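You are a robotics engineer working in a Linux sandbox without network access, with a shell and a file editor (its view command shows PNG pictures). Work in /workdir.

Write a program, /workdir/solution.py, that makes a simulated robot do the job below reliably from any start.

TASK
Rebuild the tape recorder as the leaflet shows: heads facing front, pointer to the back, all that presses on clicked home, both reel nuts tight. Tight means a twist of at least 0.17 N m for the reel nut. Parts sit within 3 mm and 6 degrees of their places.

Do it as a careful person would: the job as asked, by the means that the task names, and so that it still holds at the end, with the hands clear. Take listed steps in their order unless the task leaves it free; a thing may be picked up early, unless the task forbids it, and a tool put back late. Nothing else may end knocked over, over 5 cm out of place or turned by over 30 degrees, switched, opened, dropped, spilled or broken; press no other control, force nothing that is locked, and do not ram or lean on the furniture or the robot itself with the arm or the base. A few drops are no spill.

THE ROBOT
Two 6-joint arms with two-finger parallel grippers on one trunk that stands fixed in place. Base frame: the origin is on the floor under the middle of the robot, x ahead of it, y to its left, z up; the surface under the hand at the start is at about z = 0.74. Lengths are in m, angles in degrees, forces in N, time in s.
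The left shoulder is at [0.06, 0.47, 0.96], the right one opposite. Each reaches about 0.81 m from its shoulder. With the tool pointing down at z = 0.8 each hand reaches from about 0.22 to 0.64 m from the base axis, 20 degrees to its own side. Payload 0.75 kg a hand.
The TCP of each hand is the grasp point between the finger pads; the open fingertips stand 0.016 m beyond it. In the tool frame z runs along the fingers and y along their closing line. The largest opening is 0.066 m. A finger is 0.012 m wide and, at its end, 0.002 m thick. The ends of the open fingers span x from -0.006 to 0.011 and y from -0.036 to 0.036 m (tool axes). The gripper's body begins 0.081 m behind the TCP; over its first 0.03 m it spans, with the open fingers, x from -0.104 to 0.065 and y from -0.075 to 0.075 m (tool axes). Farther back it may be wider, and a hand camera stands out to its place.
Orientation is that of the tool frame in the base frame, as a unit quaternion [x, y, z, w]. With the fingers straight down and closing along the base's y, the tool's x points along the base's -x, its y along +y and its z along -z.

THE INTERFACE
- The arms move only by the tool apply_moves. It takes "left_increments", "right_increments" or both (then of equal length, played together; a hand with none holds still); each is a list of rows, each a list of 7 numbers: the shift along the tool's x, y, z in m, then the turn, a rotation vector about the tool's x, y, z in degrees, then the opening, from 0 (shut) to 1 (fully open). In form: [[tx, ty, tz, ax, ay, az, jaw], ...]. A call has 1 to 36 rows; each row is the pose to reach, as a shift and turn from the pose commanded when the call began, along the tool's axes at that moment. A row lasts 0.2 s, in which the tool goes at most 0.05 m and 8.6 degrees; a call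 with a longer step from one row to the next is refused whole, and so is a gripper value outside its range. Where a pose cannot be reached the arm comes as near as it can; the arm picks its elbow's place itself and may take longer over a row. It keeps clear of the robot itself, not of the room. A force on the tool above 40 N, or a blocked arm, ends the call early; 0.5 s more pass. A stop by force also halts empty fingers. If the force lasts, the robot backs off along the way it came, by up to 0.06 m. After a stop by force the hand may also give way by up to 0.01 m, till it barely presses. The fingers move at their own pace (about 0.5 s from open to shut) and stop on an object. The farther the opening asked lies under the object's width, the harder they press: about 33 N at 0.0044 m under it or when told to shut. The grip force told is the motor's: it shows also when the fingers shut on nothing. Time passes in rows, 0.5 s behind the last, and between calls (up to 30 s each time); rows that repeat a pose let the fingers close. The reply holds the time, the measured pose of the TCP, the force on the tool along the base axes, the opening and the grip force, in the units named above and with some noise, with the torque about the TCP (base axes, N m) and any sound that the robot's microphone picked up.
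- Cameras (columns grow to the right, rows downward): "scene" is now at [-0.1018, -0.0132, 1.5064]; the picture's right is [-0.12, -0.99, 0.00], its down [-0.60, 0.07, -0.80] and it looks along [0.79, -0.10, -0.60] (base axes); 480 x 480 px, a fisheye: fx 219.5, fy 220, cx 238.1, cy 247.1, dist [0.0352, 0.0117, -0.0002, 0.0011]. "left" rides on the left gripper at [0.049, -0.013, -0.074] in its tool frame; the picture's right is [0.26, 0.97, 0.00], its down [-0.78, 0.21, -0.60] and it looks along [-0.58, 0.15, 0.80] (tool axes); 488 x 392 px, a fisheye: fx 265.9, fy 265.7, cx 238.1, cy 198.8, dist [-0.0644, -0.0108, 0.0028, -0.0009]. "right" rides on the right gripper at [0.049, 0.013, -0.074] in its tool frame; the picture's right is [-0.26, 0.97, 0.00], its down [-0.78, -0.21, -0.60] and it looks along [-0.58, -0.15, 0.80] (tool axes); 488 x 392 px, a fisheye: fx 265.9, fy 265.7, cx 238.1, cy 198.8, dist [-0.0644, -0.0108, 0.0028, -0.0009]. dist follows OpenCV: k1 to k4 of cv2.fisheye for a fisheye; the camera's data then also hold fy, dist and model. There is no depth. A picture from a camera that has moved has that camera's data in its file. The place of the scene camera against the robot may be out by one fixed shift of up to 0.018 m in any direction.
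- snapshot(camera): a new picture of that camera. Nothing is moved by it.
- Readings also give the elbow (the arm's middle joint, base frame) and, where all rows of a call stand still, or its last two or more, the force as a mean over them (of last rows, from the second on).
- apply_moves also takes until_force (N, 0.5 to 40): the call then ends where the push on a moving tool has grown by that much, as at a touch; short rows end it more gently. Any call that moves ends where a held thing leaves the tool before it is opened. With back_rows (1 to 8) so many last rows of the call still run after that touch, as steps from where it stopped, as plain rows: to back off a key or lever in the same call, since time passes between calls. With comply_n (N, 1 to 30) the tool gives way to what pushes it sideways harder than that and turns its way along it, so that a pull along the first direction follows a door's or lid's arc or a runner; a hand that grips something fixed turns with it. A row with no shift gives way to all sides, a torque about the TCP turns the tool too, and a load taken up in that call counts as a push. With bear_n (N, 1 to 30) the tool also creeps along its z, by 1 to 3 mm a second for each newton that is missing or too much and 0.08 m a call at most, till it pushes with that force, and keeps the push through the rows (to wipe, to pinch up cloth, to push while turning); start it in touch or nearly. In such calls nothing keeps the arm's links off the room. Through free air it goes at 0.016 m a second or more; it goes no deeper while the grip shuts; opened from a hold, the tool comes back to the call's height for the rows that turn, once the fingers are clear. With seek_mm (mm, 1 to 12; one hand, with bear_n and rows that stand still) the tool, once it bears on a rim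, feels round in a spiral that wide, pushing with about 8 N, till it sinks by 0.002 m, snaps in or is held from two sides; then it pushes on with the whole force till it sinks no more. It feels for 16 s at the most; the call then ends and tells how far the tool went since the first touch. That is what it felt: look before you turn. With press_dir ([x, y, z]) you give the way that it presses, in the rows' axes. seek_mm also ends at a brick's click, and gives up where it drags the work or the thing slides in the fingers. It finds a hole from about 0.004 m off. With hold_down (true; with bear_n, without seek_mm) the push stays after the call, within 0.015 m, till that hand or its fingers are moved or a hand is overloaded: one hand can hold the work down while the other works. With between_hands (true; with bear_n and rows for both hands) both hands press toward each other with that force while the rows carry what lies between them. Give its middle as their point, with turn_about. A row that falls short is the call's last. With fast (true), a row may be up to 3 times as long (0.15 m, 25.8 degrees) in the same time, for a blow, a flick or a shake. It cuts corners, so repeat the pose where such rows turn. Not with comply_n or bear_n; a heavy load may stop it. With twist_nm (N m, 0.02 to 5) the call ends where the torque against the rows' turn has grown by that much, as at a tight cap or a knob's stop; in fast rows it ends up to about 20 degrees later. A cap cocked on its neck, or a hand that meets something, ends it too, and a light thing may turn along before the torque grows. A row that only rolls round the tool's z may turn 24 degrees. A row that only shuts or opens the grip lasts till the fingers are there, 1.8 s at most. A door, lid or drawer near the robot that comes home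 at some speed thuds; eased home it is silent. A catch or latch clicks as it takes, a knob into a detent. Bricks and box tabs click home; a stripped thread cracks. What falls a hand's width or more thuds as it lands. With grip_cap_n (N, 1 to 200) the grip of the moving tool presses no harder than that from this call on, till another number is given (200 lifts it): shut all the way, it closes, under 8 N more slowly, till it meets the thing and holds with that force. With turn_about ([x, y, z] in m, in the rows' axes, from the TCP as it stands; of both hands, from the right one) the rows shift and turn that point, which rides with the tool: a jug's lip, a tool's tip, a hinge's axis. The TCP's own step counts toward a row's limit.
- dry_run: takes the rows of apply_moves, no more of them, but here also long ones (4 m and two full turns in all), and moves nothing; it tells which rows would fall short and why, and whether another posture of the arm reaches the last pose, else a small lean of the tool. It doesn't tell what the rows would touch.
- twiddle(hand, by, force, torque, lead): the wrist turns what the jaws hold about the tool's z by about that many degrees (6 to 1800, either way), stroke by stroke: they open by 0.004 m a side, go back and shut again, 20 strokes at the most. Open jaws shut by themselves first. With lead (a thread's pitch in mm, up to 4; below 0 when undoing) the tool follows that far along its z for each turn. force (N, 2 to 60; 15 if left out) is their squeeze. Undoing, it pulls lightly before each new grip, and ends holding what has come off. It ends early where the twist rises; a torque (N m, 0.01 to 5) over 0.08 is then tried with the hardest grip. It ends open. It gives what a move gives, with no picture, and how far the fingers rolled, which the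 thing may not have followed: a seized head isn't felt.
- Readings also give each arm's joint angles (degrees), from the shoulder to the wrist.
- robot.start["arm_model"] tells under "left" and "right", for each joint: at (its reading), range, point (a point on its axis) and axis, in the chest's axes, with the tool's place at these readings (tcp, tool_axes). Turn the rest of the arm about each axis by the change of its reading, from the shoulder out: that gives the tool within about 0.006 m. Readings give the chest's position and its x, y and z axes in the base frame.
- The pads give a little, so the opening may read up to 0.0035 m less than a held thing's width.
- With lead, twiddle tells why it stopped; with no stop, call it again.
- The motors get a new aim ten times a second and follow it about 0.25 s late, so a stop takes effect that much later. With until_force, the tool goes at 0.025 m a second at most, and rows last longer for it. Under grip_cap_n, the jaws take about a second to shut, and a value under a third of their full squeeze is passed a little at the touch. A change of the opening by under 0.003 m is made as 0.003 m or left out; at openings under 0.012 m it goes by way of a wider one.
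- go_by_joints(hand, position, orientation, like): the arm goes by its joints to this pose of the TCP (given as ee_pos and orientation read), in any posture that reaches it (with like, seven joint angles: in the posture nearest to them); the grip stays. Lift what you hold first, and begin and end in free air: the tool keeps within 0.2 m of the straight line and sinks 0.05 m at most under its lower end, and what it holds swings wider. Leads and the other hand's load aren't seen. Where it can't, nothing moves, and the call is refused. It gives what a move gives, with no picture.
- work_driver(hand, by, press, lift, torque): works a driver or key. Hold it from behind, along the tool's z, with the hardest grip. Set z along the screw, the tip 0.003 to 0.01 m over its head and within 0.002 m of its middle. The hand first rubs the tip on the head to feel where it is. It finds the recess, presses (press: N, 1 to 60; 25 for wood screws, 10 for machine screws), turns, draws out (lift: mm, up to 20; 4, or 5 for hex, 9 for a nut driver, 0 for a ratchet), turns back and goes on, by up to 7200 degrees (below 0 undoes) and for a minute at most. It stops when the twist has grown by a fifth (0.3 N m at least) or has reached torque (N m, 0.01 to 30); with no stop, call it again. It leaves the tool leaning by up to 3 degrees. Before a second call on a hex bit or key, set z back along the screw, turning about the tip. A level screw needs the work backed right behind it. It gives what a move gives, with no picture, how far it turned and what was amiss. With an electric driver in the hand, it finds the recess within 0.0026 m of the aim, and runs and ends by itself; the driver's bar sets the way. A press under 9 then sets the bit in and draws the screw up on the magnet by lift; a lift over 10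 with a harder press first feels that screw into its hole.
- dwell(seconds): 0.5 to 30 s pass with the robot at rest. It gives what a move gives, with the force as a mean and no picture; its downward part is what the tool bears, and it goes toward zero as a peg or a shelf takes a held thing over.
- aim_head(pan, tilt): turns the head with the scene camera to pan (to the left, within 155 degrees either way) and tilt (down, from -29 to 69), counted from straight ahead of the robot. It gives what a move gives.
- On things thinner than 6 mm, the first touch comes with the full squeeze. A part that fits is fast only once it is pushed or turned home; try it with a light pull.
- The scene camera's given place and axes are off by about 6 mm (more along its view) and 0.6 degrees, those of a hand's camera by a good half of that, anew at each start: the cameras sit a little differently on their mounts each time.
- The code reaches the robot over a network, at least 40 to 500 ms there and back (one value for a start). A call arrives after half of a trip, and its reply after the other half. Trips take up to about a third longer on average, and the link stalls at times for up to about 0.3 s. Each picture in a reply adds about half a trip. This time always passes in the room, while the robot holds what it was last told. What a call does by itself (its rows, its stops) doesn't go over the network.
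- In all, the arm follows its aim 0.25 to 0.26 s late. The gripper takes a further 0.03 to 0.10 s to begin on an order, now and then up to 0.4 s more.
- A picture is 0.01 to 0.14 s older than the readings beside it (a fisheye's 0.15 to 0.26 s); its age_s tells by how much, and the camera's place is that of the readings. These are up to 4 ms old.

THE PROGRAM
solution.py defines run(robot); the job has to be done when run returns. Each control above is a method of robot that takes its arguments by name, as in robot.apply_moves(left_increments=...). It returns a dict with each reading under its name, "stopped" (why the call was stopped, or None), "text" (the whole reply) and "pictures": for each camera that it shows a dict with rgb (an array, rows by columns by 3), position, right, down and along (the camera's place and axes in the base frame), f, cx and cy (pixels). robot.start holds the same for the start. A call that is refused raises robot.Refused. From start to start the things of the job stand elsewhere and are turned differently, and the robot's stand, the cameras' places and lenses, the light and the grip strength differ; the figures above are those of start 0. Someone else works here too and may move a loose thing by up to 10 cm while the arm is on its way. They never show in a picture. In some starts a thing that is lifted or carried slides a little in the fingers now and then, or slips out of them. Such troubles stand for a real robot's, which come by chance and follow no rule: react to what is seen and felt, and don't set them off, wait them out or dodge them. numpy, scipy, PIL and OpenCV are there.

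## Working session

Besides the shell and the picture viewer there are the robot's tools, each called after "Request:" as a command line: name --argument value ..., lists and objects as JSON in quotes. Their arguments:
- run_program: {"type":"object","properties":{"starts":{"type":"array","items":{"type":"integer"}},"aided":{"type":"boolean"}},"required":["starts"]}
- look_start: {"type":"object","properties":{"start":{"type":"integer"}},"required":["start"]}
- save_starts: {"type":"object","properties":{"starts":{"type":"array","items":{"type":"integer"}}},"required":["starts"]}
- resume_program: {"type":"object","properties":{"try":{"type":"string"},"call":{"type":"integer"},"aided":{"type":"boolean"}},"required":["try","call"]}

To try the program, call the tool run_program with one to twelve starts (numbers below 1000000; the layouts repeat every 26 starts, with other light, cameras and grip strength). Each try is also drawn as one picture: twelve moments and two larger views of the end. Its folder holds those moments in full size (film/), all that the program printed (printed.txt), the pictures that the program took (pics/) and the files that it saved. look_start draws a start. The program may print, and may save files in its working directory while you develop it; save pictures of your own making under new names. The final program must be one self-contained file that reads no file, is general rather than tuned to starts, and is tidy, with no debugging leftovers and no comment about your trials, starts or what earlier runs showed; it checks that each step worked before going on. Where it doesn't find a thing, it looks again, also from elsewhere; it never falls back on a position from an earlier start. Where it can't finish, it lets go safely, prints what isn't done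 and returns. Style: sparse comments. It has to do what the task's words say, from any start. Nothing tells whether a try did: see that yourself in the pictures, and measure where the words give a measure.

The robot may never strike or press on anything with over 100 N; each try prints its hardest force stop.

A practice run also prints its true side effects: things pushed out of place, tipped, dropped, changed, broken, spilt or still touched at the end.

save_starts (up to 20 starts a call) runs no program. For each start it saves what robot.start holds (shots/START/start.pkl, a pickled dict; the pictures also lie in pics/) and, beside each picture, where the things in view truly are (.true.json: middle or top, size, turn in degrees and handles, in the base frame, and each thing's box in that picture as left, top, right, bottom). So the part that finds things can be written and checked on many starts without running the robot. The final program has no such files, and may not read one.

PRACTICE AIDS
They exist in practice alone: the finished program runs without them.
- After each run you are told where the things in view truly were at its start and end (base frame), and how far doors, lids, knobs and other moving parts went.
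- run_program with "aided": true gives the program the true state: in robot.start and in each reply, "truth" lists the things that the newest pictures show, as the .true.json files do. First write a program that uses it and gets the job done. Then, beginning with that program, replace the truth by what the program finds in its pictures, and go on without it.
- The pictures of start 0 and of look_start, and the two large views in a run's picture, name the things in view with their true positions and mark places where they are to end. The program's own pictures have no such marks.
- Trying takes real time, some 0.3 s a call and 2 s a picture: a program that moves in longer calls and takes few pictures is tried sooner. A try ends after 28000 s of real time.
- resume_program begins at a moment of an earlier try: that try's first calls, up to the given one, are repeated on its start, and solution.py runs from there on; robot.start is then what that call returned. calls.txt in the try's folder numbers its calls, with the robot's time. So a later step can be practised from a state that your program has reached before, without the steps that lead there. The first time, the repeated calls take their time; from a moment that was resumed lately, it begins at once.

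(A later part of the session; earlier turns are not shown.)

```bash
cd /workdir && cat src/arm.py src/locate.py src/plan.py src/dev.py
```

```text
# ---------------------------------------------------------------- arms

UPPER_ARM, ELBOW_KINK, FOREARM, HAND = np.hypot(0.3, 0.06), np.arctan2(0.06, 0.3), 0.3, 0.1997
STIFFNESS = np.array([60, 170, 230, 25, 50, 20.0])
JOINT_LOW = np.array([-170, -95, 30, -168, 16, -168]) * DEG
JOINT_HIGH = np.array([170, 66, 160, 168, 120, 168]) * DEG


def about_z(a):
    return np.array([[np.cos(a), -np.sin(a), 0], [np.sin(a), np.cos(a), 0], [0, 0, 1]])


def about_y(a):
    return np.array([[np.cos(a), 0, np.sin(a)], [0, 1, 0], [-np.sin(a), 0, np.cos(a)]])


def slopes_of(function, x):
    """How the pose function(x) is nudged by each entry of x."""
    T = function(x)
    return np.stack([gap(T, function(x + 1e-5 * e)) for e in np.eye(len(x))], 1) * 1e5


class Arm:
    """One arm: its readings, its calibration against the bench and the slack of its joints."""

    def __init__(self, robot, name, bench):
        self.robot, self.name, self.side = robot, name, 1 if name == 'left' else -1
        self.shoulder = np.array(robot.start['arm_model'][name]['point'][1]) + robot.start['chest position']
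        self.base = inv(bench)
        # Six joint offsets, then a nudge of the whole arm about its shoulder.
        self.errors = np.zeros(12)
        self.doubt = np.diag(np.r_[np.array([1.5, 1.5, 1.5, 4, 4, 4]) * DEG, np.array([20, 20, 8]) * MM,
                                   np.array([0.3, 0.3, 1.5]) * DEG] ** 2)
        self.drift = np.zeros(6)
        self.jaw, self.held = 1.0, None
        self.read(robot.start)
        self.forget_aim(0.4)
        self.told_mount = inv(self.chain(self.q)) @ View(robot.start['pictures'][name]).T
        self.mount = self.told_mount.copy()

    def chain(self, q, links=False):
        """The tool in the base frame, as the motors tell it."""
        swing = about_z(-self.side * q[0])
        elbow = self.shoulder + swing @ about_y(q[1] + ELBOW_KINK)[:, 2] * UPPER_ARM
        fore = swing @ about_y(q[1] + q[2])
        wrist = elbow + fore[:, 2] * FOREARM
        R = fore @ about_z(-self.side * q[3]) @ about_y(q[4]) @ about_z(-self.side * q[5])
        return (elbow, wrist) if links else pose(wrist + R[:, 2] * HAND, R)

    def stand(self, errors):
        return self.base @ nudged(pose(self.shoulder), errors[6:]) @ pose(-self.shoulder)

    def place(self, q, errors=None):
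        """The tool on the bench at joint readings q."""
        errors = self.errors if errors is None else errors
        return self.stand(errors) @ self.chain(q + errors[:6])

    @property
    def tool(self):
        return nudged(self.place(self.q), self.drift)

    def joints(self, tools):
        """Joint readings that put the tool at these poses; nan where they are out of reach."""
        return wrap(self.unchain(inv(self.stand(self.errors)) @ np.asarray(tools)) - self.errors[:6])

    def unchain(self, T):
        R = T[..., :3, :3]
        d = T[..., :3, 3] - R[..., 2] * HAND - self.shoulder
        heading, flat = np.arctan2(d[..., 1], d[..., 0]), np.hypot(d[..., 0], d[..., 1])
        c = ((d * d).sum(-1) - UPPER_ARM ** 2 - FOREARM ** 2) / (2 * UPPER_ARM * FOREARM)
        bend = np.arccos(np.where(np.abs(c) < 1, c, np.nan))
        lift = np.arctan2(flat, d[..., 2]) - np.arctan2(FOREARM * np.sin(bend), UPPER_ARM + FOREARM * np.cos(bend))
        ch, sh, cp, sp = np.cos(heading), np.sin(heading), np.cos(lift + bend), np.sin(lift + bend)
        M = np.stack([np.stack([ch * cp, sh * cp, -sp], -1), np.stack([-sh, ch, 0 * ch], -1),
                      np.stack([ch * sp, sh * sp, cp], -1)], -2) @ R
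        return np.stack([-self.side * heading, lift - ELBOW_KINK, bend + ELBOW_KINK,
                      -self.side * np.arctan2(M[..., 1, 2], M[..., 0, 2]), np.arccos(np.clip(M[..., 2, 2], -1, 1)),
                      -self.side * np.arctan2(M[..., 2, 1], -M[..., 2, 0])], -1)

    def reaches(self, tools, beyond=0.0):
        q = self.joints(tools)
        return ((q > JOINT_LOW - beyond * np.array([0.4, 1, 1, 0.6, 0.6, 0.6])) & (q < JOINT_HIGH + beyond * 0.4)).all(-1)

    def match(self, q, T):
        """Sharpen the rounded joint readings q with the finer tool reading T."""
        J = slopes_of(self.chain, q) * np.repeat([1 / 0.05 / MM, 1 / 0.04 / DEG], 3)[:, None]
        miss = gap(self.chain(q), T) * np.repeat([1 / 0.05 / MM, 1 / 0.04 / DEG], 3)
        return q + np.linalg.solve(J.T @ J + np.eye(6) / (0.3 * DEG) ** 2, J.T @ miss)

    def read(self, reply):
        n = self.name
        T = pose(reply[n + '_ee_pos'], Rotation.from_quat(reply[n + '_orientation']).as_matrix())
        self.q = self.match(np.array(reply[n + '_joint angles'])[[0, 1, 3, 4, 5, 6]] * DEG, T)
        self.opening, self.squeeze = reply[n + '_opening'], reply[n + '_gripper_force']
        self.force = self.base[:3, :3] @ reply.get(n + '_mean force', reply[n + '_wrist_force'])
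        self.torque = self.base[:3, :3] @ reply[n + '_torque']
        self.reply = reply

    def sag(self, q):
        """What the command must add to joint angles q to hold the arm's weight."""
        out = about_z(-self.side * q[0])[:, 0]
        upper, fore, hand = np.diff([self.shoulder, *self.chain(q, True), self.chain(q)[:3, 3]], axis=0) @ out
        return np.array([0, -3.1 * (upper + fore + 0.45 * hand), -1.75 * (fore + 0.45 * hand), 0, -0.8 * hand, 0]) * DEG

    def command(self, q, lead=0, push=np.zeros(3)):
        """The pose to command so that the joints slide to q the way of `lead` and the tool pushes with a force."""
        sag = self.sag(q)
        slack = np.array([0.25, 0.2 - 0.35 * sag[1] / DEG, 0.4, 0.12, 0.08, 0.28]) * DEG
        give = slopes_of(self.chain, q)[:3].T @ (push @ self.base[:3, :3]) / STIFFNESS if push.any() else 0
        return self.chain(q + sag + lead * slack + give)

    def forget_aim(self, doubt=0.5):
        """The commanded pose isn't told: guess it from the pose."""
        self.aim, self.aim_doubt = self.command(self.q), np.full(6, (doubt * DEG) ** 2)

    def send(self, aims, jaws, **options):
        """Command these tool poses (base frame); steps that are too long are divided."""
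        path, last = [], self.aim
        for T, jaw in zip(aims, jaws):
            d = gap(last, T)
            n = int(max(np.linalg.norm(d[:3]) / 0.047, np.linalg.norm(d[3:]) / (8.2 * DEG))) + 1
            path += [(nudged(last, d * (i + 1) / n), jaw) for i in range(n)]
            last = T
        for i in range(0, len(path), 36):
            steps = [(inv(self.aim) @ T, jaw) for T, jaw in path[i:i + 36]]
            rows = [[*S[:3, 3], *(turn_vector(S[:3, :3]) / DEG), jaw] for S, jaw in steps]
            self.read(self.robot.apply_moves(**{self.name + '_increments': np.round(rows, 6).tolist()}, **options))
            self.aim, self.jaw = path[i:i + 36][-1]
            if self.reply['stopped'] or 'out of reach' in self.reply['text'] or 'bear_n' in options:
                self.forget_aim()
                return False
        return True

    def follow(self, path, jaw=None, rest=1, free=True, push=np.zeros(3), **options):
        """Go through these joint readings, leading each joint by its slack."""
        aims, mark, lead = [], self.q.copy(), np.zeros(6)
        for q in path:
            moves = np.abs(q - mark) > 0.08 * DEG
            lead, mark = np.where(moves, np.sign(q - mark), lead), np.where(moves, q, mark)
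            aims.append(self.command(q, lead, push))
        aims += aims[-1:] * rest
        before = self.q
        done = self.send(aims, [self.jaw if jaw is None else jaw] * len(aims), **options)
        if done and free:
            miss = path[-1] - self.q
            self.aim_doubt += (0.03 * DEG + 0.004 * np.abs(self.q - before).max()) ** 2
            gain = np.where((lead != 0) | (np.abs(miss) > 0.3 * DEG), self.aim_doubt / (self.aim_doubt + (0.18 * DEG) ** 2), 0)
            self.aim_doubt = self.aim_doubt * (1 - gain) + (gain * np.maximum(np.abs(miss) - 0.35 * DEG, 0) / 2) ** 2
            self.aim = nudged(self.aim, -slopes_of(self.chain, self.q) @ (gain * miss))
        return done

    def line(self, T, step=0.025):
        """Joint readings along the straight way to T, slowing down toward its end."""
        start = self.tool
        d = gap(start, T)
        n = int(max(np.linalg.norm(d[:3]) / step, np.linalg.norm(d[3:]) / (7 * DEG))) + 1
        parts = np.arange(1, n + 1) / n
        if np.linalg.norm(d[:3]) / n > 0.008:
            parts = np.r_[parts[:-1], 1 - 0.3 / n, 1]
        return self.joints([nudged(nudged(start, d * p), -self.drift) for p in parts])

    def go(self, T, step=0.025, **options):
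        path = self.line(T, step)
        if np.isnan(path).any():
            raise Trouble('%s hand cannot reach' % self.name)
        return self.follow(path, **options)

    def picture(self):
        view = View(self.robot.snapshot(camera=self.name)['pictures'][self.name])
        self.q = self.match(self.q, view.T @ inv(self.told_mount))
        return self.placed(view)

    def placed(self, view):
        view.T = self.tool @ self.mount
        view.riders = [(solids, inv(self.mount) @ T) for solids, T in fingers(self.opening)]
        return view

    def find_mount(self, view):
        """The camera sits a little differently each time: find its place from the fingers' outline."""
        view.T = self.mount
        for reach, widths in ((30, (18, 12)), (20, (10, 7)), (12, (6, 4)), (6, (3, 2)), (4, (1.5, 1))):
            edges = Edges(view, fingers(self.opening), [], reach)
            d, _ = best_nudge([edges], view.T[:3, 3], spring(3, 0.25), -gap(view.T, self.told_mount), widths)
            view.T = nudged(view.T, -d)
        self.mount = view.T

    def expected(self):
        """The camera's pose by the joints, its slopes by the calibration and how sure it is."""
        def camera(errors):
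            return self.place(self.q, errors) @ self.mount
        J = slopes_of(camera, self.errors)
        return camera(self.errors), J, J @ self.doubt @ J.T + np.linalg.inv(spring(0.9, 0.22))

    def learn(self, camera, gained):
        """Take in a camera pose fitted under the expected one; `gained` is the picture's share of the stiffness."""
        guess, J, spread = self.expected()
        gain = self.doubt @ J.T @ np.linalg.inv(spread)
        self.errors = self.errors + gain @ gap(guess, camera)
        self.doubt = self.doubt - gain @ (spread - np.linalg.inv(np.linalg.inv(spread) + gained)) @ gain.T
        self.doubt += np.diag(np.r_[np.full(6, 0.01 * DEG), np.full(3, 0.05 * MM), np.zeros(3)] ** 2)
        self.drift = gap(self.place(self.q), camera @ inv(self.mount))


class Trouble(Exception):
    """A step did not work as planned."""


# ---------------------------------------------------------------- finding the bench

def mat_colour(rgb):
    """From 0 to 1: how much a colour is that of the teal mat."""
    r, g, b = np.moveaxis(rgb + 12, -1, 0)
    return np.clip((np.minimum(g, b * 1.12) / r - 1.12) / 0.2, 0, 1)


def mat_samples(eye, hiders=()):
    """Points in and round the mat, with +1 where the eye should see the mat and -1 where not."""
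    x, y = np.meshgrid(np.arange(-0.25, 0.2, 0.012), np.arange(-0.45, 0.45, 0.012))
    points = np.c_[x.ravel(), y.ravel(), np.zeros(x.size)]
    rays = unit(points - eye)
    on_mat = cast(eye, rays, [(BENCH, np.eye(4))])[2] == TEAL
    free = cast(eye, rays, list(hiders))[3] < 0
    return points[free], np.where(on_mat, 1.0, -1.0)[free]


def mat_agreement(view, teal, points, signs, cameras):
    scores = []
    for T in cameras:
        uv = view.project(points, T)
        seen = view.inside(uv)
        u, v = uv[seen].round().astype(int).T
        scores.append(teal[v, u] @ signs[seen])
    return np.array(scores)


def find_bench(view):
    """The bench frame in the base frame, roughly, from the scene camera."""
    teal = cv2.GaussianBlur(mat_colour(view.image), (0, 0), 1.5) - 0.3
    best = np.array([0.5, 0.0, 0.0])
    for span, n in (((0.2, 0.3, 0.0), (11, 15, 1)), ((0.04, 0.04, 0.3), (5, 5, 9)), ((0.02, 0.02, 0.06), (7, 7, 7))):
        grid = np.stack(np.meshgrid(*[np.linspace(-s, s, k) for s, k in zip(span, n)]), -1).reshape(-1, 3) + best
        frames = [pose([x, y, 0.751], about_z(a)) for x, y, a in np.vstack([best, grid])]
        points, signs = mat_samples((inv(frames[0]) @ view.T)[:3, 3])
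        best = grid[mat_agreement(view, teal, points, signs, [inv(F) @ view.T for F in frames[1:]]).argmax()]
    return pose([*best[:2], 0.751], about_z(best[2]))


def rough_camera(view):
    """Turn a camera that is several degrees off until the mat lies where it should."""
    h, w = view.image.shape[:2]
    uv = np.stack(np.meshgrid(np.arange(0, w, 4), np.arange(0, h, 4)), -1)
    free = cast(view.T[:3, 3], view.rays(uv.reshape(-1, 2)), view.carried())[3].reshape(uv.shape[:2]) < 0
    teal = cv2.GaussianBlur(mat_colour(view.image) - 0.4, (0, 0), 2) * cv2.resize(free.astype(np.float32), (w, h))
    points, signs = mat_samples(view.T[:3, 3])
    for span in (7.5, 2.5):
        steps = np.linspace(-span, span, 7) * DEG
        turns = np.stack(np.meshgrid(steps, steps, steps), -1).reshape(-1, 3)
        cameras = [nudged(view.T, np.r_[0, 0, 0, t]) for t in turns]
        view.T = cameras[mat_agreement(view, teal, points, signs, cameras).argmax()]


def fit_camera(view, guess, spread, known, others, reach):
    """Move the camera until the bench and the known parts lie on the picture. Gives the stiffness and the support."""
    stiffness = np.linalg.inv(spread)
    while True:
        edges = Edges(view, [(BENCH, np.eye(4))] + known, others + view.carried(), reach)
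        d, H = best_nudge([edges], view.T[:3, 3], stiffness, -gap(view.T, guess), reach * np.array([0.5, 0.35, 0.25]))
        edges.offset = edges.offset - (edges.slopes(view.T[:3, 3]) @ d)[:, None]
        view.T = nudged(view.T, -d)
        if reach <= 4:
            view.edges = edges
            return H - stiffness, edges.support() / max(edges.weight.sum(), 20)
        reach = max(4, int(reach * 0.55))


def locate(arm, view, known=(), others=()):
    """Fix the camera's place from the picture and let the arm learn from it."""
    guess, _, spread = arm.expected()
    unsure = np.sqrt(np.trace(spread[3:, 3:])) * view.f[0]
    before = view.T
    for wide in (unsure > 8, True):
        view.T = before
        if wide:
            rough_camera(view)
        reach = 24 if wide else int(np.clip(3 * unsure, 7, 24))
        gained, support = fit_camera(view, guess, spread, list(known), list(others), reach)
        if support > 0.5:
            arm.learn(view.T, gained)
            return support
    view.T = before
    return 0.0


# ---------------------------------------------------------------- room for the hand

PAD = np.array([4.3, 0, 13.5]) * MM
DOWN = np.diag([-1.0, 1, -1])


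def facing(heading, lean=0.0):
    """Tool axes: fingers down, leaning forward along the heading, the camera behind them."""
    return about_z(heading) @ about_y(-lean) @ DOWN


def hull_points(a, b, step):
    """Points on the skin between two rectangles (z, x0, x1, y0, y1), in mm."""
    points = []
    for t in np.linspace(0, 1, int(abs(a[0] - b[0]) / step) + 2):
        z, x0, x1, y0, y1 = np.array(a) + (np.array(b) - a) * t
        x, y = np.meshgrid(np.linspace(x0, x1, int((x1 - x0) / step) + 2), np.linspace(y0, y1, int((y1 - y0) / step) + 2))
        skin = np.ones(x.shape, bool)
        skin[1:-1, 1:-1] = t == 0
        points.append(np.c_[x[skin], y[skin], np.full(skin.sum(), z)])
    return np.vstack(points) * MM


TIP_POINTS = hull_points((16, -0.6, 9.2, 0, 1.7), (0, -6.5, 12.3, 1.6, 8.8), 3.5)
SHANK_POINTS = np.vstack([hull_points((-4, -8, 13, 2, 10.6), (-38, -20.3, 19.7, 5.4, 25.7), 6),
                          hull_points((-40, -21, 28, 6, 27), (-70, -28, 28, 7, 28), 9)])
BODY_POINTS = np.vstack([hull_points((-70, 43, 65, -26, 26), (-92, 43, 65, -26, 26), 9),
                         hull_points((-75, -26, 20, -75, 75), (-102, -26, 20, -75, 75), 12),
                         hull_points((-97, -105, -30, -23, 23), (-135, -105, -30, -23, 23), 12),
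                         hull_points((-135, -40, 40, -35, 35), (-230, -40, 40, -35, 35), 24)])


def both_sides(points, opening):
    points = points + [0, opening / 2, 0]
    return np.vstack([points, points * [1, -1, 1]])


class Relief:
    """The height of all that stands on the table, per millimetre, widened by three margins."""

    corner, size = np.array([-0.42, -0.64]), (800, 1280)

    def __init__(self, placed):
        z = np.full(self.size, TABLE * MM, np.float32)
        for p in sorted((apply(T, s.points) for solids, T in placed for s in solids), key=lambda p: p[:, 2].max()):
            cells = ((p[:, :2] - self.corner) / MM).round().astype(np.int32)[:, ::-1]
            cv2.fillConvexPoly(z, cv2.convexHull(np.ascontiguousarray(cells)), float(p[:, 2].max()))
        self.maps = [cv2.dilate(z, cv2.getStructuringElement(cv2.MORPH_ELLIPSE, (k, k))) for k in (3, 9)]
        self.maps.append(cv2.dilate(z, np.ones((25, 25), np.uint8)))

    def height(self, points, margin):
        i = np.clip(((points[..., :2] - self.corner) / MM + 0.5).astype(int), 0, np.array(self.size) - 1)
        return self.maps[margin][i[..., 0], i[..., 1]]

    def room(self, tools, points, margin):
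        """For each tool pose, the least height of these tool points over the relief."""
        p = points @ np.swapaxes(tools[..., :3, :3], -1, -2) + tools[..., None, :3, 3]
        return (p[..., 2] - self.height(p, margin)).min(-1)


def posture_cost(arm, tools):
    """What it costs the arm to stand at these poses; infinite where it can't, or can't rise from them."""
    q = arm.joints(tools)
    above = tools.copy()
    above[..., 2, 3] += 0.04
    free = np.minimum(q - JOINT_LOW, JOINT_HIGH - q) / DEG
    cost = (np.clip(1 - free / [15, 15, 16, 15, 15, 15], 0, 1) ** 2).sum(-1) + 0.1 * (q[..., 3] ** 2 + 0.3 * q[..., 5] ** 2)
    return np.where((free > 0).all(-1) & arm.reaches(above), cost, np.inf)


def room_cost(relief, tools, opening):
    """What it costs to have the hand at these poses for lack of room; infinite where it would hit something."""
    tips, shanks = both_sides(TIP_POINTS, opening), both_sides(SHANK_POINTS, opening)
    cost = np.where(relief.room(tools, tips, 0) > -0.0003, 0.0, np.inf)
    for points, margin, least, ample in ((shanks, 0, 0.001, 0.001), (BODY_POINTS, 1, 0.004, 0.015),
                                         (np.vstack([tips, shanks]), 1, -1, 0), (BODY_POINTS, 2, -1, 0.008)):
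        live = np.isfinite(cost)
        room = relief.room(tools[live], points, margin)
        cost[live] += np.where(room < least, np.inf, 0.6 * np.clip((ample - room) / 0.008, 0, 1))
    return cost


def paced(path, tools, step):
    """Joint readings at even steps along a path, easing in and out."""
    length = np.maximum(np.linalg.norm(np.diff(tools[:, :3, 3], axis=0), axis=1) / step,
                        np.abs(np.diff(path, axis=0)).max(1) / (6.5 * DEG))
    s = np.r_[0, np.cumsum(length + 1e-6)]
    speed = np.minimum(1, 0.35 * np.minimum(np.arange(1, int(s[-1]) + 5), np.arange(int(s[-1]) + 4, 0, -1)))
    at = np.cumsum(speed) * s[-1] / speed.sum()
    return np.stack([np.interp(at, s, path[:, j]) for j in range(6)], 1)


def route(arm, goal, relief, outline, step, margin=0.014):
    """Joint readings to the goal: straight up, over all that is in the way, and straight down."""
    def rise(T):
        lift = np.clip(margin - relief.room(T, outline, 2), 0, 0.12)
        tools = np.array([shifted(T, Z * h) for h in np.linspace(0, lift, int(lift / 0.005) + 1)])
        return arm.joints(tools[:max(1, np.cumprod(arm.reaches(tools, 8 * DEG)).sum())])
    up, down = rise(arm.place(arm.q)), rise(nudged(goal, -arm.drift))
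    if np.isnan(down).any():
        raise Trouble('the %s hand cannot reach its goal' % arm.name)
    up[0] = arm.q
    n = int(np.abs(down[-1] - up[-1]).max() / DEG) + 2
    cruise = np.linspace(up[-1], down[-1], n)
    for _ in range(40):
        low = relief.room(np.array([arm.place(q) for q in cruise]), outline, 2) < margin - 0.004
        if not low.any():
            break
        cruise[:, 1] -= ndimage.uniform_filter1d(ndimage.maximum_filter1d(low * 1.0, 5), 5) * 0.7 * DEG
    path = np.vstack([up, cruise, down[::-1]])
    return paced(path, np.array([arm.place(q) for q in path]), step)


# ---- development logging wrapper ----
import pickle as _pickle, time as _time, traceback as _tb, sys as _sys


class _Logged:
    def __init__(self, robot):
        self._r = robot
        self.start = robot.start
        self.Refused = robot.Refused
        self._f = open('log.pkl', 'wb')
        self.n = 0
        self.truth = robot.start.get('truth')
        self.note('start', {}, robot.start)

    def note(self, name, kw, res):
        _pickle.dump((self.n, name, kw, res), self._f)
        self._f.flush()

    def keep(self, state):
        class P(_pickle.Pickler):
            def persistent_id(s, o): return 'robot' if o is self else None
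        import io
        b = io.BytesIO(); P(b).dump({k: [vars(a) for a in v] if k == 'arms' else v for k, v in state.items()})
        open('keep_%d.pkl' % self.n, 'wb').write(b.getvalue())

    def back(self, path):
        class U(_pickle.Unpickler):
            def persistent_load(s, i): return self
        state = U(open(path, 'rb')).load()
        arms = []
        for d in state['arms']:
            a = Arm.__new__(Arm); vars(a).update(d); arms.append(a)
        state['arms'] = arms
        return state

    def __getattr__(self, name):
        def call(**kw):
            try:
                res = getattr(self._r, name)(**kw)
            except self.Refused as e:
                self.note('refused ' + name, kw, str(e))
                raise
            self.n += 1
            if isinstance(res, dict) and res.get('truth'): self.truth = res['truth']
            self.note(name, kw, res)
            return res
        return call


_run = run


def run(robot):
    global DEV
    DEV = _Logged(robot)
    out, _sys.stdout = _sys.stdout, open('out.txt', 'w', buffering=1)
    t0, c0 = _time.time(), _time.process_time()
    try:
        _run(DEV)
    except Exception:
        _tb.print_exc(file=_sys.stdout)
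        print(_tb.format_exc()[-600:], file=out)
    _sys.stdout = out
    print('real %.0f cpu %.0f calls %d' % (_time.time() - t0, _time.process_time() - c0, DEV.n))
```

```bash
cd /workdir && cat lib.py util.py t_paint.py exp/base2.py exp/e6.py fake.py build.sh
```

```text
import re
for _f in ['geom','solids','models','arm','locate','plan']: exec(open(f'/workdir/src/{_f}.py').read())
from util import *
np.set_printoptions(precision=2,suppress=True,linewidth=200)
def draw(view, edge_sets, sc=2, roi=None):
    im=cv2.resize(np.clip(view.image,0,255).astype(np.uint8),None,fx=sc,fy=sc,interpolation=cv2.INTER_CUBIC)
    for e in edge_sets:
        ok=(e.strength*np.exp(-.5*e.offset**2)).max(1,initial=0)
        for p,o in zip(e.uv,ok):
            q=(p+.5)*sc-.5
            cv2.circle(im,(int(q[0]*16),int(q[1]*16)),12,(0,255,0) if o>.4 else (255,0,255),-1,cv2.LINE_AA,4)
    if roi is not None:
        x,y,r=roi; im=cv2.getRectSubPix(im,(int(2*r*sc),int(2*r*sc)),(float(x*sc),float(y*sc)))
    return im[::-1,::-1]
def render(view, placed):
    h,w=view.image.shape[:2]
    uv=np.stack(np.meshgrid(np.arange(w),np.arange(h)),-1).reshape(-1,2)
    _,sh,p,_=cast(view.T[:3,3],view.rays(uv),placed)
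    return (PAINTS[p,:3]*sh[:,None]).reshape(h,w,3).clip(0,255).astype(np.uint8)
def views(run):
    out={};last=None
    for n,name,kw,res in load(run):
        if isinstance(res,dict) and 't' in res: last=res
        if isinstance(res,dict):
            for c,p in res.get('pictures',{}).items():
                v=View(p);v.name=c;v.read=last;v.T0=v.T.copy();v.truth=res.get('truth');v.n=n
                if c!='scene': v.tool=pose(last[c+'_ee_pos'],Rotation.from_quat(last[c+'_orientation']).as_matrix());v.open=last[c+'_opening']
                out[n if n else c]=v
    return out
def noted(run):
    """views with the notes the program made"""
    out=[];v=None;last=None
    for n,name,kw,res in load(run):
        if isinstance(res,dict) and 't' in res: last=res
        if name=='snapshot':
            c=kw['camera'];v=View(res['pictures'][c]);v.name=c;v.n=n;v.truth=res.get('truth');v.read=last;v.T0=v.T.copy()
        if name=='view':
            v.label=kw['label'];v.info=res;v.T=res['T'].copy()
            if 'mount' in res: v.riders=[(s,inv(res['mount'])@T) for s,T in fingers(res['opening'])]
            out.append(v)
    return out
def u8(v): return np.clip(v.image,0,255).astype(np.uint8)
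def crop(v,p,r,size=240,im=None,gamma=1):
    uv=v.project(np.asarray(p,float)); rp=r/np.linalg.norm(p-v.T[:3,3])*v.f[0]
    s=size/(2*rp); M=np.array([[-s,0,size/2+s*uv[0]],[0,-s,size/2+s*uv[1]]])
    out=cv2.warpAffine(u8(v) if im is None else im,M,(size,size),flags=cv2.INTER_CUBIC)
    return (255*(out/255.)**gamma).astype(np.uint8),M
LAY=pickle.load(open('/workdir/layouts.pkl','rb'))
def origin(s):
    o=LAY[s%26][0]; return np.array([0.4765 if o[0] < .5 else 0.5265, round(o[1] / .025) * .025, 0.7513])
S9=[0,1,2,3,6,8,11,12,13,14,17,19]
import pickle, glob, numpy as np, cv2
def rundir(n): return glob.glob('/workdir/runs/%03d_*' % n)[0] if isinstance(n,int) else '/workdir/runs/%03d_start%d' % n
def load(n):
    out=[]
    with open(rundir(n)+'/log.pkl','rb') as f:
        while True:
            try: out.append(pickle.load(f))
            except EOFError: break
    return out
def mont(ims, cols, out, sc=1, labels=None):
    L=[]
    for i,a in enumerate(ims):
        if sc!=1: a=cv2.resize(a,None,fx=sc,fy=sc,interpolation=cv2.INTER_CUBIC if sc>1 else cv2.INTER_AREA)
        a=np.ascontiguousarray(a).copy()
        if labels is not None: cv2.putText(a,str(labels[i]),(3,14),0,0.5,(255,255,0),1)
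        L.append(a)
    H=max(a.shape[0] for a in L);W=max(a.shape[1] for a in L)
    rows=(len(L)+cols-1)//cols
    M=np.zeros((rows*H,cols*W,3),np.uint8)
    for i,a in enumerate(L): M[i//cols*H:i//cols*H+a.shape[0],i%cols*W:i%cols*W+a.shape[1]]=a
    cv2.imwrite(out,M[...,::-1])
from lib import *
NAME={'guide roller':'guide roller','rubber pinch roller':'pinch roller','reel platform':'platform','red tape reel':'red reel','empty silver reel':'silver reel','black erase head':'black head','red record head':'red head','blue play head':'blue head','head cover':'cover','roller cap':'cap','speed knob':'knob','reel nut':'nut'}
I4=np.eye(4)
def tones(rgb):
    r,g,b=np.moveaxis(np.log(rgb+10),-1,0); return np.stack([(r+g+b)/3,r-g,b-(r+g)/2],-1)
def fit_part(view, solids, T, K, others, reach=10):
    home = T
    while True:
        e = Edges(view, [(solids, T)], others + view.carried(), reach, 2.0)
        d, H = best_nudge([e], T[:3, 3], K, gap(T, home), reach * np.array([0.5, 0.35, 0.25]))
        T = nudged(T, d)
        if reach <= 3: break
        reach = max(3, int(reach * 0.6))
    e = Edges(view, [(solids, T)], others + view.carried(), 3, 2.0)
    return T, e.support() / max(e.weight.sum(), 1), e
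def true_pose(t,O):
    k=NAME[t['name']]; p=np.array(t['centre'])-O; z=round((t['foot_top_z'][0]-O[2])/MM)
    yaw={'red reel':210,'silver reel':90}.get(k,90)+t['yaw']
    if k=='knob': yaw=t['yaw']+90
    P=pose([p[0],p[1],(TABLE if z<-6 else 9 if z>6 else 0)*MM],about_z(yaw*DEG))
    if 'head' in k: P[2,3]=.0096; P=P@pose([.0025,0,0])
    return k,P
if __name__=='__main__':
  from collections import defaultdict
  D=defaultdict(list); Y=defaultdict(list); ims=[]
  for s in S9:
    O=origin(s)
    for v in noted((9,s)):
        if v.info['support']<.5: continue
        h,w=v.image.shape[:2]; parts=[]
        for t in v.truth:
            if t['name'] in NAME and t['tilt']<2:
                k,P=true_pose(t,O)
                if v.inside(v.project(P[:3,3]),20) and np.linalg.norm(P[:3,3]-v.T[:3,3])<.28:
                    P1,sup,e=fit_part(v,SHAPES[k],P,spring((2,2,.1),(.1,.1,4)),[(BENCH,I4)],5)
                    if e.weight.sum()>8: parts.append((k,P1)); Y[k].append(np.r_[gap(P,P1)[[0,1,5]]/[MM,MM,DEG],sup])
        uv=np.stack(np.meshgrid(np.arange(w),np.arange(h)),-1)[::2,::2]
        _,sh,p,o=[a.reshape(uv.shape[:2]) for a in cast(v.T[:3,3],v.rays(uv.reshape(-1,2)),[(BENCH,I4)]+v.carried()+[(SHAPES[k],P) for k,P in parts])]
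        T=tones(v.image[::2,::2]); key=np.where(v.inside(uv,6),o*100+p,-1)
        core=(ndimage.minimum_filter(key,(2,2))==ndimage.maximum_filter(key,(3,3)))
        if (core&(key==TEAL)).sum()<500: continue
        ref=np.median(T[core&(key==TEAL)],0); D['mat abs'].append(ref[None])
        for kk in np.unique(key[core&(key>=0)]):
            if kk//100 in (1,2): continue
            x=T[core&(key==kk)]-ref
            D[('bench' if kk<100 else parts[kk//100-3][0],int(kk%100))].append(x[np.random.randint(len(x),size=min(len(x),60))])
  names='BLACK DARK RUBBER GREY CREAM IVORY WHITE TEAL STONE WOOD RED BLUE TAPE STEEL BRASS'.split()
  t0=tones(PAINTS[TEAL,:3])
  print('mat',np.median(np.vstack(D['mat abs']),0),np.vstack(D['mat abs']).std(0),t0); del D['mat abs']
  for k in sorted(D):
    x=np.vstack(D[k]); m=np.median(x,0); sd=(np.percentile(x,90,0)-np.percentile(x,10,0))/2.56; l,a,b=m+t0
    rg=l-b/3; rgb=np.exp([rg+a/2,rg-a/2,rg+b])-10
    print('%-13s %-7s n%5d'%(k[0],names[k[1]],len(x)),rgb.round(),sd)
  for k in Y: y=np.array(Y[k]); print(k,len(y),np.median(y,0),y.std(0))

np.set_printoptions(precision=2, suppress=True, linewidth=200)
U6 = np.repeat([MM, DEG], 3)
I4 = np.eye(4)
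LEAFLET = [box(195, 400, -220, 220, TABLE, 320, WHITE, trust=0)]

def mode():
    import os
    return int(os.getcwd().split('start')[-1]) // 26

def say(arm, label=''):
    r = arm.reply
    tail = r['text'].split('head pan, tilt')[1].split('\n', 1)[1:]
    print(DEV.n, 't%.0f' % r['t'], label, 'tool', arm.tool[:3, 3] / MM, 'F', arm.force, 'open %.1f sq %.0f' % (arm.opening / MM, arm.squeeze), '|', ' '.join(tail).replace('\n', ' / '))

def note_view(arm, v, label, s, **kw):
    DEV.note('view', {'label': label}, dict(T=v.T, tool=arm.tool, mount=arm.mount, q=arm.q, opening=arm.opening, support=s, base=arm.base, stand=arm.stand(arm.errors), **kw))

def true_origin(things):
    r = [t for t in things if 'red tape' in t['name']] or [t for t in things if 'silver' in t['name']]
    o = np.array(r[0]['centre']) - [.0655, .318 if 'red' in r[0]['name'] else -.318, 0]
    return np.array([0.4765 if o[0] < .5 else 0.5265, round(o[1] / .025) * .025, 0.7513])

class Cell:
    def __init__(self, robot):
        B = find_bench(View(robot.start['pictures']['scene']))
        self.B = B
        self.arms = [Arm(robot, h, B) for h in ('left', 'right')]
        for a in self.arms:
            v = View(robot.start['pictures'][a.name]); a.find_mount(v); a.placed(v); print(a.name, locate(a, v))
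            a.parked = False
        self.relief = Relief([(BENCH, I4), (LEAFLET, I4), ([box(-230, 200, -500, 480, 0, 25, WHITE)], I4)])

    def travel(self, a, T, step=0.04):
        for b in self.arms:
            if b is not a and not b.parked:
                self.move(b, b.base @ pose([0.33, b.side * 0.45, 0.98], facing(0)), 0.04); b.parked = True
        a.parked = False
        self.move(a, T, step)

    def move(self, a, T, step):
        outline = np.vstack([both_sides(TIP_POINTS, JAW), both_sides(SHANK_POINTS, JAW), BODY_POINTS])
        a.follow(route(a, T, self.relief, outline, step), jaw=1.0)

    def look_at(self, p, distance, arms, seen=()):
        best = (np.inf,)
        R = np.array([facing(h * DEG, l * DEG) for h in range(-180, 180, 15) for l in (-35, -25, -12, 0, 12, 25, 35)])
        for a in arms:
            ray = R @ unit(PAD + [0.008, 0, 0] - a.mount[:3, 3])
            tools = np.tile(I4, (len(R), 1, 1)); tools[:, :3, :3] = R
            tools[:, :3, 3] = p - ray * distance - R @ a.mount[:3, 3]
            cost = posture_cost(a, tools) + room_cost(self.relief, tools - pose(Z * 0.01) + I4, JAW)
            cost += ((np.arccos(-ray[:, 2]) - 22 * DEG) / (20 * DEG)) ** 2 + 0.3 * np.abs(a.joints(tools) - a.q).max(1) + 0.5 * a.parked
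            cost -= 0.5 * (unit(ray * [1, 1, 0]) @ unit(-p * [1, 0.6, 0]))
            for d in seen: cost += 3 * np.exp(-np.sum((ray - d) ** 2, 1) / 0.2)
            cost += 10 * (cast(p + Z * 0.01, -ray, [(BENCH, I4)])[3] >= 0)
            i = np.argmin(np.nan_to_num(cost, nan=np.inf))
            if cost[i] < best[0]: best = (cost[i], a, tools[i], ray[i])
        if len(best) == 1: print('no view', p); return None
        _, a, T, ray = best
        self.travel(a, T)
        m = gap(T, a.tool) / U6
        v = a.picture(); T0 = v.T.copy(); s = locate(a, v)
        print(DEV.n, a.name, p / MM, 'cost %.1f' % best[0], 'ray', ray, 'miss', m[:3], 'sup %.2f' % s, 'corr', gap(T0, v.T) / U6)
        return a, v, ray, s

def run(robot):
    c = Cell(robot)
    L, R = c.arms
    things = {}
    def gather():
        for t in DEV.truth or []:
            things[(t['name'], tuple(np.round(t['centre'], 2)))] = t
    gather()
    for a in c.arms:
        for x, y in ((-170, 0), (-180, 150), (-180, 290), (-170, 420), (-40, 400), (110, 380), (130, 230), (-20, 230)):
            r = c.look_at(np.array([x, y * a.side, 0]) * MM, 0.24, c.arms if y == 0 else [a])
            if r: note_view(r[0], r[1], 'survey', r[3]); gather()
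    O = true_origin(things.values())
    odd = [t for t in things.values() if t['tilt'] > 5 or 'knob' in t['name']]
    rest = [t for t in things.values() if t['tilt'] <= 5 and any(k in t['name'] for k in ('cap', 'nut', 'roller'))]
    rest.sort(key=lambda t: t['centre'][2])
    todo = odd + rest[:3] + [t for t in rest[3:] if 'nut' in t['name']][:1]
    todo.sort(key=lambda t: t['centre'][1])
    for t in todo:
        p = np.array(t['centre']) - O; seen = []
        for k in range(3 if t in odd else 2):
            r = c.look_at(p, 0.165, c.arms, seen)
            if r: note_view(r[0], r[1], t['name'], r[3], thing=t); seen.append(r[2])
    print('B', c.B[:3, 3])
"""A kinematic stand-in for the robot, to shake out plain bugs offline."""
import pickle, sys, os, numpy as np, time
from scipy.spatial.transform import Rotation
class Fake:
    class Refused(Exception): pass
    def __init__(self, s, G):
        self.G=G; self.start=pickle.load(open(f'/workdir/shots/{s}/start.pkl','rb'))
        O,things=pickle.load(open('/workdir/layouts.pkl','rb'))[s]
        self.start['truth']=things; self.O=O
        self.arms={h:G['Arm'](self,h,G['pose'](O)) for h in ('left','right')}
        self.state=dict(self.start); self.t=0
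    def reply(self):
        r=dict(self.state); r.update(t=self.t,stopped=None,text='head pan, tilt\n',pictures={})
        for h,a in self.arms.items():
            T=a.chain(a.q); r[h+'_ee_pos']=T[:3,3]; r[h+'_orientation']=Rotation.from_matrix(T[:3,:3]).as_quat()
            r[h+'_joint angles']=np.insert(np.degrees(a.q),2,0); r[h+'_opening']=a.opening
        return r
    def apply_moves(self,**kw):
        G=self.G
        for h,a in self.arms.items():
            rows=kw.get(h+'_increments')
            if rows is None: continue
            assert 1<=len(rows)<=36; last=np.eye(4)
            for r in rows:
                S=G['pose'](r[:3],G['turn'](np.radians(r[3:6]))); d=G['gap'](last,S); last=S
                assert np.linalg.norm(d[:3])<.05 and np.linalg.norm(d[3:])<.15 and 0<=r[6]<=1
            a.aim=a.aim@S; q=a.unchain(a.aim); assert not np.isnan(q).any(),'reach'
            a.q=q-a.sag(q); a.opening=rows[-1][6]*.066; self.t+=.2*len(rows)+.8
        return self.reply()
    def snapshot(self,camera):
        G=self.G; a=self.arms[camera]; p=dict(self.start['pictures'][camera]); T=a.chain(a.q)@a.told_mount
        p.update(position=T[:3,3],right=T[:3,0],down=T[:3,1],along=T[:3,2]); self.t+=.5
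        r=self.reply(); r['pictures']={camera:p}; return r
if __name__=='__main__':
    G={}; exec(open('/workdir/solution.py').read(),G)
    real=G['locate']; G['locate']=lambda *a,**k:.9
    os.makedirs('/tmp/fk_start0',exist_ok=True); os.chdir('/tmp/fk_start0')
    f=Fake(int(sys.argv[1]),G); G['run'](f); print('sim t',f.t); print(open('out.txt').read()[-int(sys.argv[2]):])
#!/bin/bash
# usage: build.sh file...   (core modules are put first, the dev wrapper last)
cd /workdir
cat src/geom.py src/solids.py src/models.py src/arm.py src/locate.py src/plan.py "$@" src/dev.py > solution.py
python -c "import ast;ast.parse(open('/workdir/solution.py').read())"
```

```bash
cd /workdir && cat exp/common.py exp/e5.py; ls runs; ls runs/009_start0 | head -20
```

```text
np.set_printoptions(precision=2, suppress=True, linewidth=200)
U6 = np.repeat([MM, DEG], 3)

def axes(heading, lean=0.0):
    return about_z(heading) @ about_y(-lean) @ np.diag([-1.0, 1, -1])

def swing(arm, T, **kw):
    q = arm.joints(nudged(T, -arm.drift))
    if np.isnan(q).any(): raise Trouble('reach')
    n = int(np.abs(q - arm.q).max() / (4 * DEG)) + 2
    s = np.arange(1, n + 1) / n
    s = s * s * (3 - 2 * s)
    return arm.follow(arm.q + (q - arm.q) * s[:, None], **kw)

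def hop(arm, T, height=0.17):
    now = arm.tool
    if now[2, 3] < height: arm.go(shifted(now, Z * (height - now[2, 3])), rest=0)
    if T[2, 3] < height:
        swing(arm, shifted(T, Z * (height - T[2, 3])), rest=0); arm.go(T)
    else: swing(arm, T)

def look(arm, label='', known=()):
    v = arm.picture(); T0 = v.T.copy(); s = locate(arm, v, known)
    print(DEV.n, label, arm.name, 'sup %.2f' % s, 'corr', gap(T0, v.T) / U6, 'drift', arm.drift / U6)
    DEV.note('view', {'label': label}, dict(T=v.T, tool=arm.tool, mount=arm.mount, q=arm.q, opening=arm.opening, support=s, guess=T0, spread=arm.expected()[2]))
    return v

def setup(robot):
    B = find_bench(View(robot.start['pictures']['scene']))
    arms = [Arm(robot, h, B) for h in ('left', 'right')]
    for a in arms:
        v = View(robot.start['pictures'][a.name]); a.find_mount(v); a.placed(v); print(a.name, locate(a, v))
    return arms

def bearing(arm, p):
    d = p - apply(arm.stand(arm.errors), arm.shoulder)
    return np.arctan2(d[1], d[0])

O = np.array([0.4765, 0.125, 0.7513])
I4 = np.eye(4)

def settle(arm, T, tol=0.4, tries=5):
    out = []
    for i in range(tries):
        m = gap(T, arm.tool) / U6
        out.append('%.1f' % np.linalg.norm(m[:3]))
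        if np.linalg.norm(m[:3]) < tol: break
        arm.go(T)
    print('  settle', out, gap(T, arm.tool) / U6)

def fit_part(view, solids, T, K, others, reach=10):
    home = T
    while True:
        e = Edges(view, [(solids, T)], others + view.carried(), reach, 2.0)
        d, H = best_nudge([e], T[:3, 3], K, gap(T, home), reach * np.array([0.5, 0.35, 0.25]))
        T = nudged(T, d)
        if reach <= 3: break
        reach = max(3, int(reach * 0.6))
    e = Edges(view, [(solids, T)], others + view.carried(), 3, 2.0)
    return T, e.support() / max(e.weight.sum(), 1)

def say(arm, label=''):
    r = arm.reply
    tail = r['text'].split('head pan, tilt')[1].split('\n', 1)[1:]
    print(DEV.n, label, 'tool', arm.tool[:3, 3] / MM, 'F', arm.force, 'open %.1f sq %.0f' % (arm.opening / MM, arm.squeeze), '|', ' '.join(tail).replace('\n', ' / '))

def truth(view_or_reply, name, near=None):
    t = [k for k in view_or_reply if name in k['name']]
    if near is not None: t.sort(key=lambda k: np.linalg.norm(np.array(k['centre']) - O - near))
    return t[0] if t else None

def last_truth():
    return DEV.truth

def grip(arm, jaw, **kw):
    arm.send([arm.aim] * 3, [jaw] * 3, **kw)

def mode():
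    import os
    return int(os.getcwd().split('start')[-1]) // 26

def find(name, near):
    t = truth(DEV.truth, name, np.array(near) - O)
    return np.array([*(np.array(t['centre']) - O)[:2], 0]), t['yaw'] * DEG

def show(name, near):
    t = truth(DEV.truth, name, near)
    print('   truth', t and ((np.array(t['centre']) - O) / MM, t['yaw'], t['tilt']))

def pick(a, name, p, heading, depth, width, lean=0, yaw=0, off=(0, 0, 0), clear=0.014, rel=False):
    P = pose(p, about_z(yaw))
    def grasp(P):
        Rm = axes(heading, lean)
        if rel: Rm = P[:3, :3] @ Rm
        return pose(apply(P, off) + Z * depth - Rm @ [0.004, 0, 0.016], Rm)
    a.jaw = min(1, (width + clear) / JAW)
    hop(a, shifted(grasp(P), Z * 0.03), 0.14); v = look(a, 'pre ' + name)
    P, s = fit_part(v, SHAPES[name], P, spring((3, 3, .1), (.1, .1, 5)), [(BENCH, I4)])
    print(' part', P[:3, 3] / MM, '%.2f' % s)
    G = grasp(P)
    settle(a, shifted(G, Z * .02), 1.0, 3)
    a.go(G, step=0.008, free=False); say(a, 'at'); print('  miss', gap(G, a.tool) / U6)
    grip(a, 0); say(a, 'shut')
    H = inv(a.tool) @ P
    if not any(off): H[1, 3] = 0
    a.go(shifted(a.tool, Z * 0.03), step=0.008, free=False); a.go(shifted(a.tool, Z * 0.04)); say(a, 'up')
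    return H

def held(a, name, H, label, K=None):
    v = a.picture(); v.riders.append((SHAPES[name], inv(a.mount) @ H)); T0 = v.T.copy()
    s0 = locate(a, v); v.riders.pop()
    P, s = fit_part(v, SHAPES[name], a.tool @ H, spring((1.5, .5, .7), (2, 4, 2), a.tool[:3, :3]) if K is None else K, [(BENCH, I4)], 8)
    H1 = inv(a.tool) @ P
    print(DEV.n, label, 'sup %.2f' % s0, 'corr', gap(T0, v.T) / U6, 'held', gap(H, H1) / U6, '%.2f' % s)
    DEV.note('view', {'label': label}, dict(T=v.T, tool=a.tool, mount=a.mount, q=a.q, opening=a.opening, part=P, name=name))
    return H1

def aim_for(H, seat, z, heading=None, yaw=0, off=(0, 0)):
    if heading is not None:
        T = inv(H); yaw = heading - np.arctan2(-T[1, 0], -T[0, 0])
    return pose(np.array(seat) * MM + np.r_[off, z] * MM, about_z(yaw)) @ inv(H)

def rel(a, H, seat): return (a.tool @ H)[:3, 3] / MM - seat

def seek(a, H, seat, f, mm, n=3):
    t = a.reply['t']
    a.send([a.aim] * n, [a.jaw] * n, bear_n=f, seek_mm=mm, press_dir=list(-a.aim[2, :3])); say(a, 'seek %s %.1fs' % (rel(a, H, seat), a.reply['t'] - t))

def push(a, H, seat, f, n=3):
    a.follow([a.q], push=-Z * f, free=False, rest=n); say(a, 'push %d %s' % (f, rel(a, H, seat)))

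def over(a, name, H, seat, top, **k):
    hop(a, aim_for(H, seat, top + 10, **k), 0.16)
    H = held(a, name, H, 'over ' + name)
    settle(a, aim_for(H, seat, top + 3, **k), 0.8, 4)
    return H

def back(a, H, seat, top, **k):
    a.follow([a.q], free=False); say(a, 'relax %s' % rel(a, H, seat))
    T = a.tool; a.go(shifted(T, Z * (top + 5 - rel(a, H, seat)[2]) * MM), step=0.006); say(a, 'back %s' % rel(a, H, seat))

def leave(a, name, tname, seat):
    a.follow([a.q], free=False); grip(a, min(1, (a.opening + 0.007) / JAW)); say(a, 'open')
    a.go(shifted(a.tool, Z * 0.04), step=0.008); say(a, 'away'); look(a, 'after ' + name); show(tname, np.array(seat) * MM)

def thumb(a, p, heading, forces):
    Rm = axes(heading); T = pose(np.array(p) * MM - Rm @ [0.004, 0, 0.016], Rm); a.jaw = 0
    a.go(shifted(T, Z * 0.02)); settle(a, shifted(T, Z * .003), 0.8, 3)
    for f in forces:
        a.follow([a.joints(T)], push=-Z * f, free=False, rest=3); say(a, 'thumb %d %s' % (f, gap(T, a.tool)[:3] / MM))
    a.follow([a.q], free=False); a.jaw = .5; a.go(shifted(a.tool, Z * 0.04))

def run(robot):
    global ARMS
    ARMS = L, R = setup(robot)
    a, m = L, mode()
    hop(R, pose([-0.2, -0.45, 0.3], axes(0)))
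    for p, h, l in [((-0.08, 0.05, 0.18), -30, 0), ((-0.1, 0.2, 0.2), -60, -10)]:
        T = pose(p, axes(h * DEG, l * DEG)); hop(L, T); print(' miss', gap(T, a.tool) / U6); look(L, 'cal')
    if m == 0:
        H = pick(a, 'guide roller', [-0.151, 0.001, 0], 0, 0.004, 0.019)
        seat, top, k = np.array([*POSTS[0], DECK + 12.2]), 21.7, dict(heading=-20 * DEG)
        H = over(a, 'guide roller', H, seat, top, **k)
        for off in ((0, 0), (0, 0), (0.7, 0), (0, 0.7), (-0.7, 0), (0, -.7), (1.4, 0), (0, 1.4)):
            a.go(aim_for(H, seat, top + 2, off=off, **k)); p0 = rel(a, H, seat)
            a.go(aim_for(H, seat, top - 5, off=off, **k), step=0.003, free=False); say(a, 'peck %s %s' % (p0, rel(a, H, seat)))
            a.go(aim_for(H, seat, top + 4, off=off, **k), step=0.004)
        for off in ((1.5, 0), (0, 2), (-3, 0)):
            settle(a, aim_for(H, seat, top + 1.5, off=off, **k), 1, 2); print(rel(a, H, seat)); seek(a, H, seat, 10, 4)
            if off[0] > -3: back(a, H, seat, top)
        held(a, 'guide roller', H, 'in'); leave(a, 'guide roller', 'guide', seat)
        H = pick(a, 'cap', [-0.166, -0.111, 0], 0, 0.003, 0.015)
        seat, top = np.array([*POSTS[0], DECK + 26.5]), 7.4
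        H = over(a, 'cap', H, seat, top, **k); seek(a, H, seat, 10, 3); push(a, H, seat, 15); push(a, H, seat, 20)
        held(a, 'cap', H, 'in'); leave(a, 'cap', 'cap', seat)
        thumb(a, seat + [0, 0, 10], -20 * DEG, (10, 18, 26, 32)); look(a); show('cap', seat * MM)
    if m == 1:
        for name, tn, y, i, hd in (('red head', 'red rec', 0.2525, 1, 0), ('blue head', 'blue', 0.3285, 2, -90)):
            H = pick(a, name, [-0.0516, y, 0.0096], hd * DEG, 0.007, 0.016 if hd == 0 else .02, rel=True, off=(-.0012 if hd == 0 else -.003, 0, 0), clear=.01)
            seat, top = np.array([HEAD_X, HEAD_Y[i], DECK + BLOCK]), 9
            H = over(a, name, H, seat, top); seek(a, H, seat, 10, 3); held(a, name, H, 'in'); show(tn, seat * MM)
            push(a, H, seat, 14); push(a, H, seat, 19)
            held(a, name, H, 'in'); leave(a, name, tn, seat)
            thumb(a, seat + [-1, 0, 17.6], hd * DEG, (10, 18, 26, 32)); look(a); show(tn, seat * MM)
    if m == 2:
        H = pick(a, 'cover', [-0.186, 0.160, 0], 0, 0.004, 0.038, yaw=-11 * DEG) if False else pick(a, 'cover', [-0.186, 0.160, 0], -90 * DEG, 0.005, 0.038, yaw=-11 * DEG, rel=True)
        seat, top = np.array([*COVER_AT, DECK + 18.7]), 8.2
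        H = over(a, 'cover', H, seat, top); seek(a, H, seat, 10, 3); held(a, 'cover', H, 'in'); show('cover', seat * MM)
        push(a, H, seat, 14); push(a, H, seat, 19); held(a, 'cover', H, 'in'); leave(a, 'cover', 'cover', seat)
        thumb(a, seat + [0, 0, 15], 0, (10, 18, 26, 32)); look(a); show('cover', seat * MM)
        H = pick(a, 'guide roller', [-0.151, 0.001, 0], 0, 0.004, 0.019)
    if m == 3:
        H = pick(a, 'platform', [0.1257, 0.2026, 0], 20 * DEG, 0.004, 0.052, lean=12 * DEG)
        seat, top, k = np.array([*SPINDLES[0], DECK + 0.8]), 34.4, dict(heading=-30 * DEG)
        H = over(a, 'platform', H, seat, top, **k); seek(a, H, seat, 10, 3); seek(a, H, seat, 10, 3); held(a, 'platform', H, 'in'); show('platform', seat * MM)
        push(a, H, seat, 14); push(a, H, seat, 19); leave(a, 'platform', 'platform', seat)
        H = pick(a, 'red reel', [0.0655, 0.318, 0.009], 180 * DEG, 0.002, 0.056, yaw=(100 - 120 + 30 + 90 + 60) * DEG - 60 * DEG, rel=True) if False else None
        H = pick(a, 'red reel', [0.0655, 0.318, 0.009], -120 * DEG, 0.002, 0.056, yaw=100 * DEG, rel=True)
        seat, top = np.array([*SPINDLES[0], DECK + 13]), 22.2
        H = over(a, 'red reel', H, seat, top, **k); seek(a, H, seat, 10, 3); held(a, 'red reel', H, 'in'); show('red tape', seat * MM)
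        leave(a, 'red reel', 'red tape', seat)
002_start1
003_start0
004_start0
005_start0
006_start0
007_start0
007_start1
007_start2
008_start0
008_start26
008_start52
008_start78
009_start0
009_start1
009_start11
009_start12
009_start13
009_start14
009_start17
009_start19
009_start2
009_start3
009_start6
009_start8
calls.txt
film
film.png
log.pkl
out.txt
pics
printed.txt
solution.py
```

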